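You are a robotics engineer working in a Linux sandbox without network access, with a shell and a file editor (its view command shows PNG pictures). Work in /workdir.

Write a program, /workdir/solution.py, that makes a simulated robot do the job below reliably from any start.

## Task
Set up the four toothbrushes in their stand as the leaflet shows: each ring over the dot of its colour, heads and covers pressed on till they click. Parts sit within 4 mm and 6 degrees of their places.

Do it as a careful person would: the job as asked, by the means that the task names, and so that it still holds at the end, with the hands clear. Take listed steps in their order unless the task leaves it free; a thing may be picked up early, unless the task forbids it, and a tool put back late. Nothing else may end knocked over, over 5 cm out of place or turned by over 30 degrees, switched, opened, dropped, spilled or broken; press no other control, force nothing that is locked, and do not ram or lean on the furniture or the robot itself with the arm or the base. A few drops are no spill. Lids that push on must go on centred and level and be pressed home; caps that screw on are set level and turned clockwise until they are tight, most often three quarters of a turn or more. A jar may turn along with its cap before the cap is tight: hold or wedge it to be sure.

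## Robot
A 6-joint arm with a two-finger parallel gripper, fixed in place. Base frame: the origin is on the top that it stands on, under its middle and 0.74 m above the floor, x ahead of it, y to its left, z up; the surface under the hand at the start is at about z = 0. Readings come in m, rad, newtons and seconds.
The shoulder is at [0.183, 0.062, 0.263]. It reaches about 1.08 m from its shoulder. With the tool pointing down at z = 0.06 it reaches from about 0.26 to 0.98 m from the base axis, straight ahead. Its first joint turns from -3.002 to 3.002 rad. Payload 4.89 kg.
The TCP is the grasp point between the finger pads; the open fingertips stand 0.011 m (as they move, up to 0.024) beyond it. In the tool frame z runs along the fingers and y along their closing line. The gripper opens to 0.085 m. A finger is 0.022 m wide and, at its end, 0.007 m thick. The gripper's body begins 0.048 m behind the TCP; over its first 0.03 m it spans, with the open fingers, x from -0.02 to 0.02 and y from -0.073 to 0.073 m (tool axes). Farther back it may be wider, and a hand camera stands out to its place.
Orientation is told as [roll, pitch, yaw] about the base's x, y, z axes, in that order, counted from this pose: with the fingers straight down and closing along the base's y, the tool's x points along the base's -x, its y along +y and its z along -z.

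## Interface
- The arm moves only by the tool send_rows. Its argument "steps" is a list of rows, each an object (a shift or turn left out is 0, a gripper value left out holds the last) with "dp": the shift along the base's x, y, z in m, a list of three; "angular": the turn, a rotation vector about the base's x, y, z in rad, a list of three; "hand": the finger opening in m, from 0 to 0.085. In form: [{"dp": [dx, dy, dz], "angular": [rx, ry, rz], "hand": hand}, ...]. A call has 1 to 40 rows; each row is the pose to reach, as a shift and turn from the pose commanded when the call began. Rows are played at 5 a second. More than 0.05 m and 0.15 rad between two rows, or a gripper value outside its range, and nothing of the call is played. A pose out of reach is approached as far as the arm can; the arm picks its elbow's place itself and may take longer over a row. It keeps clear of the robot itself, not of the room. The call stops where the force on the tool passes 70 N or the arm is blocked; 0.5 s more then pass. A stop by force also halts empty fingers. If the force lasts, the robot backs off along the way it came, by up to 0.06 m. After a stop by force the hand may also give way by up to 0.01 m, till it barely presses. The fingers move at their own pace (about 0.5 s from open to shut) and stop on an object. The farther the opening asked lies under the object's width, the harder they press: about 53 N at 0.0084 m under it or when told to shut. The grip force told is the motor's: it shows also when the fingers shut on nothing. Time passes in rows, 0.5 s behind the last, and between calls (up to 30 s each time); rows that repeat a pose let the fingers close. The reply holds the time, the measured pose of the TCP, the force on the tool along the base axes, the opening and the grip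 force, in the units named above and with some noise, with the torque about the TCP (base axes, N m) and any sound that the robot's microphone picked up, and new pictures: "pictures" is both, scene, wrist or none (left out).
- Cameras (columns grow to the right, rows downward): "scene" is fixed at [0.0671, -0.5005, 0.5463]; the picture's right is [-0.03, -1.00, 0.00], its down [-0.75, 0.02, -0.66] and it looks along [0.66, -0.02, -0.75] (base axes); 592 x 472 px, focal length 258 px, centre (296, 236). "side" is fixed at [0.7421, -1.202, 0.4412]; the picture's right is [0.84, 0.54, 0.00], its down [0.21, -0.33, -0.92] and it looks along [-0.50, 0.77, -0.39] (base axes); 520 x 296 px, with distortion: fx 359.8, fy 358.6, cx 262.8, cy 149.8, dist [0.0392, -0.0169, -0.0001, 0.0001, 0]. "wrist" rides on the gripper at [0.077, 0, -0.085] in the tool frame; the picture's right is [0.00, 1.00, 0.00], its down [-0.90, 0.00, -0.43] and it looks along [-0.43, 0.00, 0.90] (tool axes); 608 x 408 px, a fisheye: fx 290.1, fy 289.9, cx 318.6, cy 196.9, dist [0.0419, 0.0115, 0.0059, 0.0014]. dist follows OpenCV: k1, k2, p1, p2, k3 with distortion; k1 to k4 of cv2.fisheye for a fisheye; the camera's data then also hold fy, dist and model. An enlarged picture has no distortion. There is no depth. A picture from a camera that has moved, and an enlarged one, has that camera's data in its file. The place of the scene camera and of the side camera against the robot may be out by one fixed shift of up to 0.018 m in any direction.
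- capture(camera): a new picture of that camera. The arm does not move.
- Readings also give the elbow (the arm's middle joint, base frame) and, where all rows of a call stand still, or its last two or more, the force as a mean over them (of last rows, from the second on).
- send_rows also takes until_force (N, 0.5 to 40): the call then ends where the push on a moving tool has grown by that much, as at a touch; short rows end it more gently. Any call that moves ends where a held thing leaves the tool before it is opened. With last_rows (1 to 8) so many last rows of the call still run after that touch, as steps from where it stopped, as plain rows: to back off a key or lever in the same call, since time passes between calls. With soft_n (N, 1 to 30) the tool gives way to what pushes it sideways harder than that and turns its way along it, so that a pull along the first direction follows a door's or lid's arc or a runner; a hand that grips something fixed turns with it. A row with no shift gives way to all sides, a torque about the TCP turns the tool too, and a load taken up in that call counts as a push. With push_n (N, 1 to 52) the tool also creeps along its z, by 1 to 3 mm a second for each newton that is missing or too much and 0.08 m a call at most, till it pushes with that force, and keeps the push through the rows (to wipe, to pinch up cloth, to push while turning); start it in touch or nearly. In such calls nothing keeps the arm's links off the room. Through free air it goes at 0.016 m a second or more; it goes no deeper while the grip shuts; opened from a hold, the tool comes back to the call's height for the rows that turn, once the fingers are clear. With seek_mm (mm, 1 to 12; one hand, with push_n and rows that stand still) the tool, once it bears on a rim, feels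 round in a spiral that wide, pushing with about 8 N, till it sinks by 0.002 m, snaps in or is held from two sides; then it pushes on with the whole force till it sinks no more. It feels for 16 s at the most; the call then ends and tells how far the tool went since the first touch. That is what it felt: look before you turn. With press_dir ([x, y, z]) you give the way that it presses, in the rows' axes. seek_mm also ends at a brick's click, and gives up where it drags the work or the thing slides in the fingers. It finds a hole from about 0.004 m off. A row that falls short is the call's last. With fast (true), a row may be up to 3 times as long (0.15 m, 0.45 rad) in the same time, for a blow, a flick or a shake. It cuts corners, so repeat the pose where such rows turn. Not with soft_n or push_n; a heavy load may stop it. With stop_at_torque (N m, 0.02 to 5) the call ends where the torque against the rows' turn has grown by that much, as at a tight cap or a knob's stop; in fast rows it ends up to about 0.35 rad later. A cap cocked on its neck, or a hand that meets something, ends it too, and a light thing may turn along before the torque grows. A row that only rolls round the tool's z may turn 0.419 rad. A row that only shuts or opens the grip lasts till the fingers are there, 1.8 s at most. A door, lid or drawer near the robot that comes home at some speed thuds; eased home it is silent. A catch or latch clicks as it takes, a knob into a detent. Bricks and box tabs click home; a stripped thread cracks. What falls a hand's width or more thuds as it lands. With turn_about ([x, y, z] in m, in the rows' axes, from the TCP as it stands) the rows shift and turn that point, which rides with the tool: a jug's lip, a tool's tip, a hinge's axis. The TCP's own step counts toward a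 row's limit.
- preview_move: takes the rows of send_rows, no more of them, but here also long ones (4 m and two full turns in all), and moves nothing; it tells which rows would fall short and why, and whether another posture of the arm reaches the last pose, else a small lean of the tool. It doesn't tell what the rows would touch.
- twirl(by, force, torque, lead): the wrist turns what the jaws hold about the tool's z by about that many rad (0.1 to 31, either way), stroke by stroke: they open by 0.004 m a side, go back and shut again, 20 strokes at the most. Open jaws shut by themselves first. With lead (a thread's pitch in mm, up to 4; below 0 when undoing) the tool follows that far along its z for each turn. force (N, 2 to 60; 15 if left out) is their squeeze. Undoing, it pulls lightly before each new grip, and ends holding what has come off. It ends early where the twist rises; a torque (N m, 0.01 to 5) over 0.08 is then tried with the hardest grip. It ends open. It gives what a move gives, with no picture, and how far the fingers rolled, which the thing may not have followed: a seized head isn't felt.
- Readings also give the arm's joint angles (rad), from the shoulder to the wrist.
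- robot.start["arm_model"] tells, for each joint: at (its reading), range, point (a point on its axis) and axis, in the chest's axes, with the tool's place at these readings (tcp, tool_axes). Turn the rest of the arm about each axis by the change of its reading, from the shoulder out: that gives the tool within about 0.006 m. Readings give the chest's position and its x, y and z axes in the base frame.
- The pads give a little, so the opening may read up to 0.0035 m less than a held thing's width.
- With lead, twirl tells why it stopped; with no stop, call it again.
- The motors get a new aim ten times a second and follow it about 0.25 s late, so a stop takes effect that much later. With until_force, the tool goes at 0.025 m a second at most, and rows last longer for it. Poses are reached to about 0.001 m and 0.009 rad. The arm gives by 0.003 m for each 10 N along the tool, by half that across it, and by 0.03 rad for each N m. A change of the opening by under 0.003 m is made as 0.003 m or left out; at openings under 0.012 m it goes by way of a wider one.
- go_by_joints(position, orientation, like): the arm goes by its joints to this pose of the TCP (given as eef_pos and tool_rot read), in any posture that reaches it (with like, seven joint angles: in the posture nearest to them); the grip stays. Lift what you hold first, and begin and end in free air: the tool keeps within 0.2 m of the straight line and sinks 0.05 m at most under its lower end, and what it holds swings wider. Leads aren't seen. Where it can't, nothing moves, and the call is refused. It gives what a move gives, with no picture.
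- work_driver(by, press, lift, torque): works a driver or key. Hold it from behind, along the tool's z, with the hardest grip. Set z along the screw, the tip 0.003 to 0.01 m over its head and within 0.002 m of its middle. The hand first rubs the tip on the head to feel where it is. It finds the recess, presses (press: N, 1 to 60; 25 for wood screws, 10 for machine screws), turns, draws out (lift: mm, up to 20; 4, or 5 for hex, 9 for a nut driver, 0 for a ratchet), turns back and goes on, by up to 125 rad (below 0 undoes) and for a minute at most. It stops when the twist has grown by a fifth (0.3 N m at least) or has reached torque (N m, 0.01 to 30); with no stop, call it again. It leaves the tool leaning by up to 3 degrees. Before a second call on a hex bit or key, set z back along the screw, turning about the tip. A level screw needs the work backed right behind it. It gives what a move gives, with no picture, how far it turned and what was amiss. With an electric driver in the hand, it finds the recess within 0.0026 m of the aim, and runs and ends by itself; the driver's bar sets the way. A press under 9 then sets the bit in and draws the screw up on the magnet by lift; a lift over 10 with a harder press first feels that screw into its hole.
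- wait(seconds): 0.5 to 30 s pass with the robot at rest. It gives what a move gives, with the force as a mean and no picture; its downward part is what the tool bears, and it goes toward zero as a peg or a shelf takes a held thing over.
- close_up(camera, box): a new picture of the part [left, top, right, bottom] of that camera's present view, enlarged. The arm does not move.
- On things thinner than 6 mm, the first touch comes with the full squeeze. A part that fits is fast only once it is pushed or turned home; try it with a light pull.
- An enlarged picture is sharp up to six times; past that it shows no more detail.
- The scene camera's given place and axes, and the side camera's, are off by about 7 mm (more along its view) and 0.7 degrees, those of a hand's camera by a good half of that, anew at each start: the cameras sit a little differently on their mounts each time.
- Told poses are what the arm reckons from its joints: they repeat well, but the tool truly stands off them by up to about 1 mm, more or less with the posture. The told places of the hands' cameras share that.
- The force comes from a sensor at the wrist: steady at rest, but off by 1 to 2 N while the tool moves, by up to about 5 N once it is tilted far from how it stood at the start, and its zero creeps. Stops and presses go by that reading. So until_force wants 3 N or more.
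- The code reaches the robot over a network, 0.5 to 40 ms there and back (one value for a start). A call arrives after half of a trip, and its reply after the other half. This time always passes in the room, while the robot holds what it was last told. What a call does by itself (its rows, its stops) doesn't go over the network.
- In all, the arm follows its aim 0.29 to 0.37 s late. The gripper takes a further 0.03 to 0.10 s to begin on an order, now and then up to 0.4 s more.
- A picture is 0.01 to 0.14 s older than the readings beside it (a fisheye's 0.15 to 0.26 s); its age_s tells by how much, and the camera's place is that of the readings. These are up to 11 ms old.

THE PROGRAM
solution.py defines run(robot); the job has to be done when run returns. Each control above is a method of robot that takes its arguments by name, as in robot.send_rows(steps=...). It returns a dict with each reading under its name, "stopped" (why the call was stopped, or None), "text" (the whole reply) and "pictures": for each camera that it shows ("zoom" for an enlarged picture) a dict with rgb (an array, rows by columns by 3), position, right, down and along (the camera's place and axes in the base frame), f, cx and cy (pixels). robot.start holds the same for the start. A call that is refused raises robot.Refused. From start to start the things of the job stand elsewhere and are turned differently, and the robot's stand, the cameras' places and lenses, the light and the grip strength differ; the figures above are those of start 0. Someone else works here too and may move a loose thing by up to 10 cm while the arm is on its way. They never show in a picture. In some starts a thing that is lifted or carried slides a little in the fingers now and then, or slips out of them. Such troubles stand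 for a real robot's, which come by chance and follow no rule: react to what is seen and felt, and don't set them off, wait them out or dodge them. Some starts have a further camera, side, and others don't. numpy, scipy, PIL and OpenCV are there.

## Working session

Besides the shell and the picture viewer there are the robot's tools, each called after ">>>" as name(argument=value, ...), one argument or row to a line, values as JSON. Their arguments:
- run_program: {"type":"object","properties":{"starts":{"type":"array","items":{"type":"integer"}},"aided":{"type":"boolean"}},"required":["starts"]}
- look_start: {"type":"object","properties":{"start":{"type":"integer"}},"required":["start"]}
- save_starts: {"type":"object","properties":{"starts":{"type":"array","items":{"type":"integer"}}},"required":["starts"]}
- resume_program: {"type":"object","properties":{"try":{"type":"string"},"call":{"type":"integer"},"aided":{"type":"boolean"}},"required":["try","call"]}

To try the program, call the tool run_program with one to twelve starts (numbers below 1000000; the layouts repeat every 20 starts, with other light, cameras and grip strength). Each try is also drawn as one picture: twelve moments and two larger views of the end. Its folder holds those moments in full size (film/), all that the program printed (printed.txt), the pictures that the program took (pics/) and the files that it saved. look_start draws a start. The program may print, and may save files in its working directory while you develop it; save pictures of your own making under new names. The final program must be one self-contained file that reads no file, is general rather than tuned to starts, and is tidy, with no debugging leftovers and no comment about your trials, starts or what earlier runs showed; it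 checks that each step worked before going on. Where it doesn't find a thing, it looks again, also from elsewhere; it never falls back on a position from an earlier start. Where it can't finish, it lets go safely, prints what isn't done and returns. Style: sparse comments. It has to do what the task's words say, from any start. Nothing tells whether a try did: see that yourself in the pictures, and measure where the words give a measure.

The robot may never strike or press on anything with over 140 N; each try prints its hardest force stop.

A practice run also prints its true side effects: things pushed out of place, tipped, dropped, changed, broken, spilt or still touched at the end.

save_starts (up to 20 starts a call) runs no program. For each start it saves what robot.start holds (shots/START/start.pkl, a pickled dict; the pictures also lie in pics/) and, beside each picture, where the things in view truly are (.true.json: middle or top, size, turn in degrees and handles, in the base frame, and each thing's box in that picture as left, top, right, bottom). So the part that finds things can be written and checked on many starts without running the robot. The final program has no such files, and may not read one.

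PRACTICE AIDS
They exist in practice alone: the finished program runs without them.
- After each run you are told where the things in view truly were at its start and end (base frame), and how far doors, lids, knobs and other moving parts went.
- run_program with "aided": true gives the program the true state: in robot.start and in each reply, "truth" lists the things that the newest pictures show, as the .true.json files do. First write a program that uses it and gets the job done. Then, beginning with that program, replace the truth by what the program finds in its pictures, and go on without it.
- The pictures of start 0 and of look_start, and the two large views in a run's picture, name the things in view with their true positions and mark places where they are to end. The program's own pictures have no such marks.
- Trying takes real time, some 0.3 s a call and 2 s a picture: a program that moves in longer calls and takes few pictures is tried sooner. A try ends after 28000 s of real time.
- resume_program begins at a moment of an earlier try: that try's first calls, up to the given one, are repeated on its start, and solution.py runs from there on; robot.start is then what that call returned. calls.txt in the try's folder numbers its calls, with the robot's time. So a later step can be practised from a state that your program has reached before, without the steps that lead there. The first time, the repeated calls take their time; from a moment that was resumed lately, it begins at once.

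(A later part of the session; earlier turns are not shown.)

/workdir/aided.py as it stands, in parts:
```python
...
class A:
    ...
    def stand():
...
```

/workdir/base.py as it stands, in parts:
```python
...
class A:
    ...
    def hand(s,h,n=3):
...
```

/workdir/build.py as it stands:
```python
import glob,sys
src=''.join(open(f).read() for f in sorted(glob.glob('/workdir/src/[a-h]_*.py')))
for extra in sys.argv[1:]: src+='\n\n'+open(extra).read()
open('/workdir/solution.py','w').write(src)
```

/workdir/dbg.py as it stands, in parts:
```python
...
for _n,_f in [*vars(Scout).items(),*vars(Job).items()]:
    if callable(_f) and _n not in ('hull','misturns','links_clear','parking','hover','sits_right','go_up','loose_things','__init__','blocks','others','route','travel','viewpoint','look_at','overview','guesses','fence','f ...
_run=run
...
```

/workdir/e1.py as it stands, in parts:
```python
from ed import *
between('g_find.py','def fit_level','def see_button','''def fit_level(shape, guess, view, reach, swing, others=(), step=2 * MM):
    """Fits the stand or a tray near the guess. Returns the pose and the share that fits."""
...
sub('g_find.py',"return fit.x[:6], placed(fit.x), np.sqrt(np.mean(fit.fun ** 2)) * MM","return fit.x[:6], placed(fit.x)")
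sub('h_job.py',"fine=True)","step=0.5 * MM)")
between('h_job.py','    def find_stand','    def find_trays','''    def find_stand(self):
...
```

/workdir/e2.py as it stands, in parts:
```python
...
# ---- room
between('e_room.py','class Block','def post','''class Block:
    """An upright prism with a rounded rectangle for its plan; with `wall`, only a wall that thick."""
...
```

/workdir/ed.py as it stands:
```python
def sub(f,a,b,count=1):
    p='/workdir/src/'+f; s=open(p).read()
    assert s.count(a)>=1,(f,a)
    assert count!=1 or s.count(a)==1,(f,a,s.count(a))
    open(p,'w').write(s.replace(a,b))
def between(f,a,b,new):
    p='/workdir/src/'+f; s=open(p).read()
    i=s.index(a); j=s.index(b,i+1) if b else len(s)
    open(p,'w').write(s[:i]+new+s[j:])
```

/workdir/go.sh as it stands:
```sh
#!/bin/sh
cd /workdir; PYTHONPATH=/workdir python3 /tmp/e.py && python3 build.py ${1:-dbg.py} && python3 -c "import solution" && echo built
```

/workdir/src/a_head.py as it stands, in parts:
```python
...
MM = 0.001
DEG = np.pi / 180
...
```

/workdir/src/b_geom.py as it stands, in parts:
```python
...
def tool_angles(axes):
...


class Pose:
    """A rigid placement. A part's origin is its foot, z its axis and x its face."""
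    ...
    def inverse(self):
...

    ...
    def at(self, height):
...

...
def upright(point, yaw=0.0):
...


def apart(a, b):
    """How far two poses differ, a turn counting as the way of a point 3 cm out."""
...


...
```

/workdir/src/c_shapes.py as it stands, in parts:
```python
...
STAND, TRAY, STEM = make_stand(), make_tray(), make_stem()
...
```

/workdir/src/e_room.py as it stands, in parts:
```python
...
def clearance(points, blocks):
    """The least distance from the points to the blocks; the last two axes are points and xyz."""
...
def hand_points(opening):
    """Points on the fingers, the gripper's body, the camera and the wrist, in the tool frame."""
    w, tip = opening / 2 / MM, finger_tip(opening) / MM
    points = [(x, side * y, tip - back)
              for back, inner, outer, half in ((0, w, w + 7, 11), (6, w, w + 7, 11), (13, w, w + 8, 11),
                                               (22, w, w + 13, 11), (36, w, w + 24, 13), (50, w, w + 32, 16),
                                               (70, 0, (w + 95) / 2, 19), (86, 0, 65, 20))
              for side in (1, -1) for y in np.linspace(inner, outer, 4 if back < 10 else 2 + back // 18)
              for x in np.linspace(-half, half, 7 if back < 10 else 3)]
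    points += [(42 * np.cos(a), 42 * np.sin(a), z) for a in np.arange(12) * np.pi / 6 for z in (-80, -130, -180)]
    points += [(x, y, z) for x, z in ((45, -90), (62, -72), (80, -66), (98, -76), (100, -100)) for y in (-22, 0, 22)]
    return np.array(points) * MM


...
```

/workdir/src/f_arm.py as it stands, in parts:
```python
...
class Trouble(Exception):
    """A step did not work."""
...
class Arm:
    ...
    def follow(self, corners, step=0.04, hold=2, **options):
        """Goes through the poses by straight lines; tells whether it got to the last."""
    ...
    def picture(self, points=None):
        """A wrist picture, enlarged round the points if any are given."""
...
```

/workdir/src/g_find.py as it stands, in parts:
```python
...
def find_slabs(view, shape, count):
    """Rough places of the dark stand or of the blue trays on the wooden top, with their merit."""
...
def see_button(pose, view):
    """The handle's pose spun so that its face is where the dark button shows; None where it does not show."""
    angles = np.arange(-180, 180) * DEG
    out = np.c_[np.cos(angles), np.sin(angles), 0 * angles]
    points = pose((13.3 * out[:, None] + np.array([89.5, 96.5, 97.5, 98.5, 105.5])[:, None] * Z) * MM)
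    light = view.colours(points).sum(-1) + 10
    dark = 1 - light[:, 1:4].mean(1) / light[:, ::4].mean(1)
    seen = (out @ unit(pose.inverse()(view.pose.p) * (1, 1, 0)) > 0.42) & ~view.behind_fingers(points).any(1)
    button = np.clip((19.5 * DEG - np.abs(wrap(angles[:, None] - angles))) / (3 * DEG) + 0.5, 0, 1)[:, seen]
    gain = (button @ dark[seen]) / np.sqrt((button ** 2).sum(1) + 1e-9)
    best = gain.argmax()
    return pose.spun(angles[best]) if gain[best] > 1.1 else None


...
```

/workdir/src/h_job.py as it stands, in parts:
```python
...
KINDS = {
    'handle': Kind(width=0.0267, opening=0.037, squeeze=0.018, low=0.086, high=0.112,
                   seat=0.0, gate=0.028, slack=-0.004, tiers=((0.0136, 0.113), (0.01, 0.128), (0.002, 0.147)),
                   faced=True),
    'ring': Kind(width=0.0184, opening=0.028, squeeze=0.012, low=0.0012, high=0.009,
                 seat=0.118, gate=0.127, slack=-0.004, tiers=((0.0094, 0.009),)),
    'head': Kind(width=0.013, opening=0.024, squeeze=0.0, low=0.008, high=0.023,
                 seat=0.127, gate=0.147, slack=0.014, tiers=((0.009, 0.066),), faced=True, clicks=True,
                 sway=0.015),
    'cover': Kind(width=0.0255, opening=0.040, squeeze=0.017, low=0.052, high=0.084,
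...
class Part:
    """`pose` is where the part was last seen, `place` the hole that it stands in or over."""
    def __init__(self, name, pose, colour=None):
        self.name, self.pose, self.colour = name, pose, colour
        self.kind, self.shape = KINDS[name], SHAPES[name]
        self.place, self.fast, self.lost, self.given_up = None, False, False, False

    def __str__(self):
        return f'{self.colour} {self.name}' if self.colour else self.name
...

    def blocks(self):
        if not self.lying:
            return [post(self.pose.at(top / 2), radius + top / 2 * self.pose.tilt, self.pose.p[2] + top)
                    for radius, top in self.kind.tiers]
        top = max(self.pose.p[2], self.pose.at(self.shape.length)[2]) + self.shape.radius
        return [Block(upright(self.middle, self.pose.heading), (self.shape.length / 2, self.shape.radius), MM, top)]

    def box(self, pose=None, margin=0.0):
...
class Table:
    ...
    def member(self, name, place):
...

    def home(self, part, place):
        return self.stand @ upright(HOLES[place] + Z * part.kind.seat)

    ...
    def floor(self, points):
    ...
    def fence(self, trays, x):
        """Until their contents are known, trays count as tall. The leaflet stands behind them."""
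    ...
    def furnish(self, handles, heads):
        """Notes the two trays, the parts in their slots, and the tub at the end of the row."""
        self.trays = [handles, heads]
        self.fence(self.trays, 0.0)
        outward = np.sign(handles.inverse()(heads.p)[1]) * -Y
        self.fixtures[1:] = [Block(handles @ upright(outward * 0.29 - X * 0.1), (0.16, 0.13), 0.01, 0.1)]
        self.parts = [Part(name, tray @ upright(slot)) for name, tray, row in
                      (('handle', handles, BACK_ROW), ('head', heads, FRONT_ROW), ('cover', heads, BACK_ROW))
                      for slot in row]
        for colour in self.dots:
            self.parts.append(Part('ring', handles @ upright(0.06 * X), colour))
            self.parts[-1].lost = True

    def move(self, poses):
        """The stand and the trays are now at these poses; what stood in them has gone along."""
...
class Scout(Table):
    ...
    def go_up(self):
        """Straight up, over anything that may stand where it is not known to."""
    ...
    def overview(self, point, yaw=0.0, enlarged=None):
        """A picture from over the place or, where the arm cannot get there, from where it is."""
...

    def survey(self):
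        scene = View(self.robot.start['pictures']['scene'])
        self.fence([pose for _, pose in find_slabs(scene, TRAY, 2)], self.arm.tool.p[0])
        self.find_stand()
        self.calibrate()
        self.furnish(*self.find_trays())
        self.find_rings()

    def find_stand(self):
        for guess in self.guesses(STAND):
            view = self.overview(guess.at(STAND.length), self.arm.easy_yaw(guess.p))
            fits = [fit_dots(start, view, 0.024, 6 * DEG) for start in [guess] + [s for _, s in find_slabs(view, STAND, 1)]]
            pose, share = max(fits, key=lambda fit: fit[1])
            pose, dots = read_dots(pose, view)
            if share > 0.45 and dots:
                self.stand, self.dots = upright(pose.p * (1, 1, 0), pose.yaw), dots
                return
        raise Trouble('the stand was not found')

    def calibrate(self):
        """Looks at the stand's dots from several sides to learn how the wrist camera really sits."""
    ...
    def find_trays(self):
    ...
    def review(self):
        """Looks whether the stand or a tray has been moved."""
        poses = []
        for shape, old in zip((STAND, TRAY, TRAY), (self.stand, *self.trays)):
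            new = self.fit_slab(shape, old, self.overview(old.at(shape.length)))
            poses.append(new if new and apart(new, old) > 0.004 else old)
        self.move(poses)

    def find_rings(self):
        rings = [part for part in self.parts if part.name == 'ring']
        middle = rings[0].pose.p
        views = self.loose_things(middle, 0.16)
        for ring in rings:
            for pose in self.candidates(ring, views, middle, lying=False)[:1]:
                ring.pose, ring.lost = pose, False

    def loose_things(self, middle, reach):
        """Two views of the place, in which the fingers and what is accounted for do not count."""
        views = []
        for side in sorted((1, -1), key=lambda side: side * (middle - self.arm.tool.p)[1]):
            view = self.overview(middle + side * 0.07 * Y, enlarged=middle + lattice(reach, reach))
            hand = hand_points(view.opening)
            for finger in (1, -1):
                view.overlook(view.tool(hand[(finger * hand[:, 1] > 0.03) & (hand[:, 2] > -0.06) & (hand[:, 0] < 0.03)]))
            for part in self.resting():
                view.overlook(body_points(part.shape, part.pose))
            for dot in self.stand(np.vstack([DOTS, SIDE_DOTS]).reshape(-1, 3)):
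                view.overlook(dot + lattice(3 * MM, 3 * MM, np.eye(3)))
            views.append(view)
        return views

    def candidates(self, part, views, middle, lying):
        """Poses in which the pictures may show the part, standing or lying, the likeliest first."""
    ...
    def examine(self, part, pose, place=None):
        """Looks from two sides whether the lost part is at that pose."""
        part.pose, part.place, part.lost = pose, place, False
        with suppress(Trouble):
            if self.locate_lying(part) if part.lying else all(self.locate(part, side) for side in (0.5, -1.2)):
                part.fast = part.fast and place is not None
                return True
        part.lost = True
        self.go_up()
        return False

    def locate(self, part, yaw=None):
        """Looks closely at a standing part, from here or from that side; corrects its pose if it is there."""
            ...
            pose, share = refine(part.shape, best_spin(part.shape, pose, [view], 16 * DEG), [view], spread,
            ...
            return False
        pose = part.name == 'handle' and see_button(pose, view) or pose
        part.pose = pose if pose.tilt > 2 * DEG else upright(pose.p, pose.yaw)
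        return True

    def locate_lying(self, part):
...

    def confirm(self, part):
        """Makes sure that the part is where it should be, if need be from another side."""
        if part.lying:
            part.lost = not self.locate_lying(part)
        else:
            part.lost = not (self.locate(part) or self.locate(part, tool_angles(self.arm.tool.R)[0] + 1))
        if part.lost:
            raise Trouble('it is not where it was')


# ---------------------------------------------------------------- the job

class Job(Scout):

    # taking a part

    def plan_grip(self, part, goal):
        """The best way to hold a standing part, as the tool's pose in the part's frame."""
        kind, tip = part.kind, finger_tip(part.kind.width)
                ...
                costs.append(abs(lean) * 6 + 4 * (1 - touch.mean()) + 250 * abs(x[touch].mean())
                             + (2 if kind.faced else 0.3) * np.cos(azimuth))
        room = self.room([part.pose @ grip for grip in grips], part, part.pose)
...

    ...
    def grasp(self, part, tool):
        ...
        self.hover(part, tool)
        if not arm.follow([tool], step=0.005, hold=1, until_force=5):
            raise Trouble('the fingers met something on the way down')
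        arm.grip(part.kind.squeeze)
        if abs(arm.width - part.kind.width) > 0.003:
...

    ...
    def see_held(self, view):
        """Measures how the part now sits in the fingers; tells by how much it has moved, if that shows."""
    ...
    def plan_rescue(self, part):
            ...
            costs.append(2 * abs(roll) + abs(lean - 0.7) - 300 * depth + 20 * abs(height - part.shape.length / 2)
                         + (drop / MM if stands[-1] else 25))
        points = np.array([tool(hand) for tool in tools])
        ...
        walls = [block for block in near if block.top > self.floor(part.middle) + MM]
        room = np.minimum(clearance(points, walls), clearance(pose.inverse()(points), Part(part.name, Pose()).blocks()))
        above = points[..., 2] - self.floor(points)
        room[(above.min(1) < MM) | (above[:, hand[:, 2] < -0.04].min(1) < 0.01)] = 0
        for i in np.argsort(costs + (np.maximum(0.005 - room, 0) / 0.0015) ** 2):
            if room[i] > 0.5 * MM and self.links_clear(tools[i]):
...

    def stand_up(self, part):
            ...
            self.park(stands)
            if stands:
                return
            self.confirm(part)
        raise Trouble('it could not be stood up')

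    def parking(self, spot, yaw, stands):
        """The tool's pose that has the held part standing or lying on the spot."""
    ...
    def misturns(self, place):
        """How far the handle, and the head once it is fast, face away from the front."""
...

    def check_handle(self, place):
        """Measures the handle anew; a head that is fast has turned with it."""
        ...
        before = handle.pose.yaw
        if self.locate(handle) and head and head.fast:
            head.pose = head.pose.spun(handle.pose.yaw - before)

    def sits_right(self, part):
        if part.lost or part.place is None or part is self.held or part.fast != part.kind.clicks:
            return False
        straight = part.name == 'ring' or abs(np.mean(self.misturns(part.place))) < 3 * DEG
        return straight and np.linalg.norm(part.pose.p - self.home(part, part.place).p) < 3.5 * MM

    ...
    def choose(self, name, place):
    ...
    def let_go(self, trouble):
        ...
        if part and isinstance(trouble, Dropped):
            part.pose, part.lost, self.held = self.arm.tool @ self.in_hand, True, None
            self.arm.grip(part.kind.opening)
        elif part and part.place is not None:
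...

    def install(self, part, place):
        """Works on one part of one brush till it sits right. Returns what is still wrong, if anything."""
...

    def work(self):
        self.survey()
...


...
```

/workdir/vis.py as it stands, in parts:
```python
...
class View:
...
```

```bash
cd /workdir; cat > /tmp/e.py <<'E'
from ed import *
between('e_room.py','    points = [(x, side * y, tip - back)','    return np.array(points) * MM','''    levels = ((0, w, w + 7, 11), (6, w, w + 7, 11), (13, w, w + 8, 11), (22, w, w + 13, 11),
              (36, w, w + 27, 13), (50, w, w + 34, 16), (70, 0, (w + 104) / 2, 19), (86, 0, 70, 20))
    points = [(x, side * y, tip - back) for back, inner, outer, half in levels for side in (1, -1)
              for y in np.linspace(inner, outer, 4 if back < 10 else 2 + back // 18)
              for x in np.linspace(-half, half, 7 if back < 10 else 3)]
    points += [(40 * np.cos(a), 40 * np.sin(a), z) for a in np.arange(12) * np.pi / 6 for z in (-90, -130, -180)]
    for profile in (((45, -108), (60, -90), (88, -76), (100, -98)), ((-30, -76), (-57, -76), (-57, -120))):
        points += [(x, y, z) for x, z in np.linspace(profile[:-1], profile[1:], 4).reshape(-1, 2)
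                   for y in np.linspace(-22, 22, 6)]
''')
sub('h_job.py',"tiers=((0.0136, 0.113), (0.01, 0.128), (0.002, 0.147)),\n                   faced=True),","faced=True,\n                   tiers=((0.0136, 0.113), (0.0102, 0.118), (0.0055, 0.147))),")
sub('g_find.py',"light[:, ::4].mean(1)","light[:, ::4].min(1)")
# button known
sub('h_job.py',"        self.place, self.fast, self.lost, self.given_up = None, False, False, False\n",
"        self.place, self.fast, self.lost, self.given_up = None, False, False, False\n        self.face_unseen, self.bumps = name == 'handle', []\n")
sub('h_job.py',"""        pose = part.name == 'handle' and see_button(pose, view) or pose
        part.pose = pose if pose.tilt > 2 * DEG else upright(pose.p, pose.yaw)
""","""        pose = part.faced(pose, view)
        part.pose = pose if pose.tilt > 2 * DEG else upright(pose.p, pose.yaw)
""")
sub('h_job.py',"""        pose = part.name == 'handle' and see_button(pose, view) or pose
        self.in_hand = tool.inverse() @ pose
        return apart(pose, before)
""","""        pose = part.faced(pose, view)
        self.in_hand = tool.inverse() @ pose
        return apart(pose, before)
""")
sub('h_job.py',"""    def blocks(self):
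        if not self.lying:""","""    def faced(self, pose, view):
        \"\"\"The pose, for a handle turned to where the view shows its button.\"\"\"
        turned = see_button(pose, view) if self.name == 'handle' else None
        self.face_unseen &= turned is None
        return turned or pose

    def lose(self):
        self.lost, self.face_unseen, self.bumps = True, self.name == 'handle', []

    def blocks(self):
        if not self.lying:""")
sub('h_job.py',"            self.parts[-1].lost = True\n","            self.parts[-1].lose()\n")
sub('h_job.py',"""        part.lost = True
        self.go_up()
        return False""","""        part.lose()
        self.go_up()
        return False""")
between('h_job.py',"    def confirm(self, part):","\n\n# ---------------------------------------------------------------- the job",'''    def confirm(self, part):
        """Makes sure that the part is where it should be, if need be from another side."""
        yaw = tool_angles(self.arm.tool.R)[0]
        if not (self.locate_lying(part) if part.lying else self.locate(part) or self.locate(part, yaw + 1)):
            part.lose()
            raise Trouble('it is not where it was')
        for side in (2, -2, 1, -1, 3):
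            if part.face_unseen and not part.lying:
                self.locate(part, yaw + side)
''')
sub('h_job.py',"""            part.pose, part.lost, self.held = self.arm.tool @ self.in_hand, True, None
""","""            part.pose, self.held = self.arm.tool @ self.in_hand, None
            part.lose()
""")
sub('h_job.py',"""        if stands:
            self.see_held(arm.picture(part.box(arm.tool @ self.in_hand)))
        tool = self.parking(spot, yaw, stands)
""","""        if stands:
            self.see_held(arm.picture(part.box(arm.tool @ self.in_hand)))
            tool = self.parking(spot, (arm.tool @ self.in_hand).yaw, stands)
""")
# bumps
sub('h_job.py',"""        if not arm.follow([tool], step=0.005, hold=1, until_force=5):
""","""        if not arm.follow([tool], step=0.005, hold=1, until_force=5):
            part.bumps.append(tool)
""")
sub('h_job.py',"""                             + (2 if kind.faced else 0.3) * np.cos(azimuth))""","""                             + (2 if kind.faced else 0.3) * np.cos(azimuth) + part.shyness(part.pose @ grip))""")
sub('h_job.py',"""                         + (drop / MM if stands[-1] else 25))""","""                         + (drop / MM if stands[-1] else 25) + part.shyness(tools[-1]))""")
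sub('h_job.py',"""    def lose(self):""","""    def shyness(self, tool):
        \"\"\"What speaks against a grip near those in which the hand met something.\"\"\"
        return sum(30 * np.exp(-(apart(tool, bump) / 0.025) ** 2) for bump in self.bumps)

    def lose(self):""")
# review finds rings
sub('h_job.py','''        """Looks whether the stand or a tray has been moved."""''','''        """Looks whether the stand, a tray or a loose ring has been moved."""''')
sub('h_job.py',"""        self.move(poses)

""","""        self.move(poses)
        self.find_rings()

""")
between('h_job.py',"    def find_rings(self):","    def loose_things",'''    def find_rings(self):
        """Finds the rings that lie on or near the handles' tray."""
        middle = self.trays[0](0.06 * X)
        rings = [part for part in self.parts if part.name == 'ring' and part.place is None and part is not self.held
                 and np.linalg.norm((part.pose.p - middle)[:2]) < 0.16]
        for ring in rings:
            ring.lost = True
        views = self.loose_things(middle, 0.16) if rings else []
        for ring in rings:
            for pose in self.candidates(ring, views, middle, lying=False)[:1]:
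                ring.pose, ring.lost = pose, False

''')
# sits right
sub('h_job.py',"""        straight = part.name == 'ring' or abs(np.mean(self.misturns(part.place))) < 3 * DEG
""","""        turns = self.misturns(part.place)
        straight = part.name == 'ring' or abs(np.mean(turns)) < 3 * DEG and np.abs(turns).max() < 5.5 * DEG
""")
E
./go.sh; cat > plan.py.new <<'E'
E
rm plan.py.new; python3 plan.py 2>&1 | cut -c1-260
```

```text
built
0 H0:150/0/0 r8,99 H1:-150/0/0 r8,8 H2:150/0/0 r8,8 H3:150/0/3 r27,10 r0:180/0/0 r36,8 r1:135/0/6 r11,9 r2:180/0/0 r11,8 r3:180/0/6 r5,9 h0:-135/0/0 r11,24 h1:-135/0/0 r13,14 h2:-135/0/0 r13,14 h3:-135/0/0 r11,14 c0:-135/0/0 r17,13 c1:-135/0/0 r17,17 c2:165/-1
1 H0:150/0/0 r8,99 H1:150/0/0 r8,8 H2:150/0/0 r8,8 H3:135/12/-1 r32,20 r0:180/0/0 r14,8 r1:135/12/0 r10,9 r2:180/0/0 r11,8 r3:180/0/0 r18,9 h0:-135/0/0 r11,24 h1:-135/0/0 r13,14 h2:-135/0/0 r13,14 h3:135/0/-3 r11,12 c0:-135/0/0 r17,13 c1:-135/0/0 r17,17 c2:165
2 H0:150/0/0 r8,34 H1:-150/0/0 r8,8 H2:150/0/0 r8,8 H3:150/12/-1 r32,13 r0:180/0/3 r7,9 r1:150/12/0 r9,9 r2:180/0/0 r11,8 r3:180/0/0 r24,8 h0:-135/0/0 r11,24 h1:-135/0/0 r13,14 h2:-135/0/0 r13,14 h3:-135/0/0 r11,14 c0:-135/0/0 r17,13 c1:-135/0/0 r17,17 c2:-135
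3 H0:150/0/0 r8,99 H1:150/0/0 r8,8 H2:150/0/0 r8,8 H3:-150/0/0 r27,8 r0:180/0/0 r29,9 r1:-135/0/0 r9,8 r2:180/0/0 r11,9 r3:180/0/0 r30,9 h0:-135/0/0 r11,24 h1:-135/0/0 r13,14 h2:-135/0/0 r13,14 h3:-135/0/0 r11,14 c0:-135/0/0 r17,13 c1:-135/0/0 r17,17 c2:-135/0
4 H0:150/0/0 r8,99 H1:150/0/0 r8,8 H2:135/0/3 r19,19 H3:150/22/-2 r34,16 r0:180/12/0 r10,9 r1:150/22/-3 r8,9 r2:180/0/0 r11,9 r3:180/12/0 r8,9 h0:-135/0/0 r11,24 h1:-135/0/0 r13,14 h2:-135/0/0 r13,14 h3:-135/0/0 r11,14 c0:-135/0/0 r17,13 c1:-135/0/0 r17,17 c2:
5 H0:150/0/0 r8,99 H1:150/0/0 r8,8 H2:150/0/0 r8,8 H3:150/22/-2 r34,16 r0:165/12/0 r19,9 r1:120/12/0 r12,9 r2:180/0/0 r11,8 r3:180/0/0 r28,8 h0:-135/0/0 r11,24 h1:-135/0/0 r13,14 h2:-135/0/0 r13,14 h3:-135/0/0 r11,14 c0:-135/0/0 r17,13 c1:-135/0/0 r17,17 c2:-1
6 H0:150/0/0 r8,99 H1:150/0/0 r8,8 H2:150/0/3 r10,10 H3:150/22/-2 r34,16 r0:180/0/0 r16,9 r1:150/22/-3 r8,9 r2:180/0/0 r11,9 r3:150/0/6 r13,9 h0:-135/0/0 r11,24 h1:-135/0/0 r13,14 h2:-135/0/0 r13,14 h3:-135/0/0 r11,14 c0:-135/0/0 r17,13 c1:-135/0/0 r17,17 c2:-
7 H0:150/0/0 r8,96 H1:-150/0/0 r8,8 H2:135/0/3 r19,19 H3:135/22/-2 r35,18 r0:150/0/3 r18,9 r1:150/22/-3 r8,9 r2:180/0/0 r11,8 r3:180/0/0 r24,9 h0:-135/0/0 r11,24 h1:-135/0/0 r13,14 h2:-135/0/0 r13,14 h3:-135/0/0 r11,14 c0:-135/0/0 r17,13 c1:-135/0/0 r17,17 c2:
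8 H0:150/0/0 r8,99 H1:150/0/0 r8,8 H2:150/0/0 r8,8 H3:150/12/-1 r32,13 r0:180/0/0 r24,9 r1:150/12/0 r9,9 r2:180/0/0 r11,8 r3:180/0/0 r34,8 h0:-135/0/0 r11,24 h1:-135/0/0 r13,14 h2:-135/0/0 r13,14 h3:-135/0/0 r11,14 c0:-135/0/0 r17,13 c1:-135/0/0 r17,17 c2:-135
9 H0:150/0/0 r8,99 H1:-150/0/0 r8,8 H2:150/0/0 r8,8 H3:150/12/-1 r32,13 r0:180/0/0 r14,8 r1:150/12/0 r9,9 r2:180/0/0 r11,8 r3:180/0/0 r34,8 h0:-135/0/0 r11,24 h1:-135/0/0 r13,14 h2:-135/0/0 r13,14 h3:-135/0/0 r11,14 c0:-135/0/0 r17,13 c1:-135/0/0 r17,17 c2:-13
10 H0:150/0/0 r8,79 H1:150/0/0 r8,8 H2:150/0/0 r8,8 H3:150/12/-1 r32,13 r0:180/0/6 r7,9 r1:150/12/0 r9,9 r2:180/0/0 r11,8 r3:180/0/0 r24,8 h0:-135/0/0 r11,24 h1:-135/0/0 r13,14 h2:-135/0/0 r13,14 h3:-135/0/0 r11,14 c0:-135/0/0 r17,13 c1:-135/0/0 r17,17 c2:-135
11 H0:-150/0/0 r8,46 H1:-150/0/0 r8,8 H2:-150/0/0 r8,8 H3:-150/0/0 r27,8 r0:180/0/6 r6,9 r1:150/12/0 r9,9 r2:180/0/0 r11,8 r3:180/0/6 r8,9 h0:-135/0/0 r11,24 h1:-135/0/0 r13,14 h2:-135/0/0 r13,14 h3:-135/0/0 r11,14 c0:-135/0/0 r17,13 c1:-135/0/0 r17,17 c2:-135
12 H0:150/0/0 r8,99 H1:150/0/0 r8,8 H2:150/0/0 r8,8 H3:150/0/3 r27,10 r0:180/0/-6 r8,9 r1:135/0/6 r11,9 r2:180/0/0 r11,9 r3:180/0/0 r34,9 h0:-135/0/0 r11,24 h1:-135/0/0 r13,14 h2:-135/0/0 r13,14 h3:-135/0/0 r11,14 c0:-135/0/0 r17,13 c1:-135/0/0 r17,17 c2:165/-
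13 H0:150/0/0 r8,99 H1:150/0/0 r8,8 H2:150/0/0 r8,8 H3:150/22/-2 r34,16 r0:180/0/0 r24,8 r1:120/12/0 r11,9 r2:180/0/0 r11,8 r3:180/0/0 r31,8 h0:-135/0/0 r11,24 h1:-135/0/0 r13,14 h2:-135/0/0 r13,14 h3:-135/0/0 r11,14 c0:-135/0/0 r17,13 c1:-135/0/0 r17,17 c2:-1
14 H0:150/0/0 r8,99 H1:150/0/0 r8,8 H2:135/0/3 r19,19 H3:150/22/-2 r34,16 r0:180/12/0 r26,9 r1:150/22/-3 r8,9 r2:180/0/0 r11,9 r3:180/0/0 r8,8 h0:-135/0/0 r11,24 h1:-135/0/0 r13,14 h2:-135/0/0 r13,14 h3:-135/0/0 r11,14 c0:-135/0/0 r17,13 c1:-135/0/0 r17,17 c2:
15 H0:150/0/0 r8,90 H1:150/0/0 r8,8 H2:150/0/0 r8,8 H3:150/0/0 r27,8 r0:180/0/6 r6,9 r1:-135/0/0 r10,8 r2:180/0/0 r10,8 r3:180/0/-6 r7,9 h0:-135/0/0 r11,24 h1:-135/0/0 r13,14 h2:135/0/0 r13,14 h3:150/0/0 r11,6 c0:-135/0/0 r17,13 c1:-135/0/0 r17,17 c2:165/-12/0
16 H0:150/0/0 r8,56 H1:150/0/0 r8,8 H2:-150/0/0 r8,8 H3:150/12/-1 r32,13 r0:180/0/-3 r6,9 r1:150/12/0 r9,9 r2:180/0/0 r10,8 r3:180/0/0 r30,8 h0:-135/0/0 r11,24 h1:-135/0/0 r13,14 h2:-135/0/0 r13,14 h3:-135/0/0 r11,14 c0:-135/0/0 r17,13 c1:-135/0/0 r17,17 c2:-1
17 H0:-150/0/0 r8,99 H1:-150/0/0 r8,8 H2:150/0/0 r8,8 H3:150/0/0 r27,8 r0:180/0/0 r19,8 r1:135/0/6 r11,9 r2:180/0/0 r10,8 r3:180/0/3 r6,9 h0:-135/0/0 r11,24 h1:-135/0/0 r13,14 h2:-135/0/0 r13,14 h3:-135/0/0 r11,14 c0:-135/0/0 r17,13 c1:-135/0/0 r17,17 c2:-135/
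18 H0:150/0/0 r8,44 H1:150/0/0 r8,8 H2:150/0/0 r8,8 H3:150/0/0 r27,8 r0:-150/0/0 r10,9 r1:-135/0/0 r9,9 r2:180/0/0 r11,8 r3:180/0/0 r40,8 h0:-135/0/0 r11,24 h1:-135/0/0 r13,14 h2:-135/0/0 r13,14 h3:-135/0/0 r11,14 c0:-135/0/0 r17,13 c1:-135/0/0 r17,17 c2:165/-
19 H0:150/0/0 r8,99 H1:150/0/0 r8,8 H2:150/0/0 r8,8 H3:150/12/-1 r32,13 r0:180/0/0 r14,9 r1:150/12/0 r9,9 r2:180/0/0 r11,9 r3:180/0/0 r12,9 h0:-135/0/0 r11,24 h1:-135/0/0 r13,14 h2:-135/0/0 r13,14 h3:-135/0/0 r11,14 c0:-135/0/0 r17,13 c1:-135/0/0 r17,17 c2:-13
```

```bash
cd /workdir; cat > /tmp/e.py <<'E'
from ed import *
sub('h_job.py',"""        room = np.minimum(clearance(points, walls), clearance(pose.inverse()(points), Part(part.name, Pose()).blocks()))
        above = points[..., 2] - self.floor(points)
        room[(above.min(1) < MM) | (above[:, hand[:, 2] < -0.04].min(1) < 0.01)] = 0
""","""        body, above = hand[:, 2] < -0.04, points[..., 2] - self.floor(points)
        room = np.min([clearance(points[:, ~body], walls), clearance(points[:, body], walls) - 0.008,
                       clearance(pose.inverse()(points), Part(part.name, Pose()).blocks())], 0)
        room[(above.min(1) < MM) | (above[:, body].min(1) < 0.01)] = 0
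""")
sub('h_job.py',"    def check_handle(self, place):","    def check_handle(self, place, side=None):")
sub('h_job.py',"        if self.locate(handle) and head and head.fast:","        if self.locate(handle, side) and head and head.fast:")
between('h_job.py',"    def work(self):",None,'''    def is_on(self, name, place):
        part = self.member(name, place)
        return bool(part) and not part.lost and part is not self.held and part.fast == part.kind.clicks

    def do_step(self, name):
        """One step of the leaflet, on each brush that is ready for it."""
        for place, colour in enumerate(self.dots):
            if all(self.is_on(earlier, place) for earlier in itertools.takewhile(name.__ne__, KINDS)):
                part = self.choose(name, place)
                self.faults[colour, name] = self.install(part, place) if part else 'there is none left'
            else:
                self.faults[colour, name] = 'a step before it is not done'

    def work(self):
        """Handles are checked again before the heads go on, and the whole brushes at the end."""
        self.survey()
        for name in ('handle', 'ring', 'handle', 'head', 'cover'):
            self.do_step(name)
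        for place in range(4):
            if self.is_on('handle', place):
                with suppress(Trouble):
                    self.check_handle(place, self.stand.yaw + np.pi)
        self.do_step('cover')
        self.overview(self.stand.at(0.15))


def run(robot):
    job = Job(robot)
    try:
        job.work()
    except Trouble as trouble:
        print(f'The job is not done: {trouble}.')
    for (colour, name), fault in job.faults.items():
        if fault:
            print(f'The {name} of the {colour} brush is not done: {fault}.')
''')
sub('h_job.py',"""        if part.lost or part.place is None or part is self.held or part.fast != part.kind.clicks:
            return False
""","""        if part.place is None or not self.is_on(part.name, part.place):
            return False
""")
sub('h_job.py',"""class Job(Scout):

""","""class Job(Scout):
    def __init__(self, robot):
        super().__init__(robot)
        self.faults = {}

""")
between('h_job.py',"    def survey(self):","    def find_stand",'''    def survey(self):
        scene = View(self.robot.start['pictures']['scene'])
        for tries_left in (2, 1, 0):
            self.fence([pose for _, pose in find_slabs(scene, TRAY, 2)], self.robot.start['eef_pos'][0])
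            try:
                self.find_stand()
                self.calibrate()
                self.furnish(*self.find_trays())
                return self.find_rings()
            except Trouble:
                self.go_up()
                if not tries_left:
                    raise

''')
sub('h_job.py',"    def is_on(self, name, place):\n        part = self.member(name, place)\n        return bool(part) and not part.lost and part is not self.held and part.fast == part.kind.clicks\n\n","")
sub('h_job.py',"    def home(self, part, place):","    def is_on(self, name, place):\n        part = self.member(name, place)\n        return bool(part) and not part.lost and part is not self.held and part.fast == part.kind.clicks\n\n    def home(self, part, place):")
E
./go.sh; sed -i "s/'hull','misturns'/'hull','is_on','do_step','misturns'/" dbg.py; python3 build.py dbg.py
```

```text
built
```

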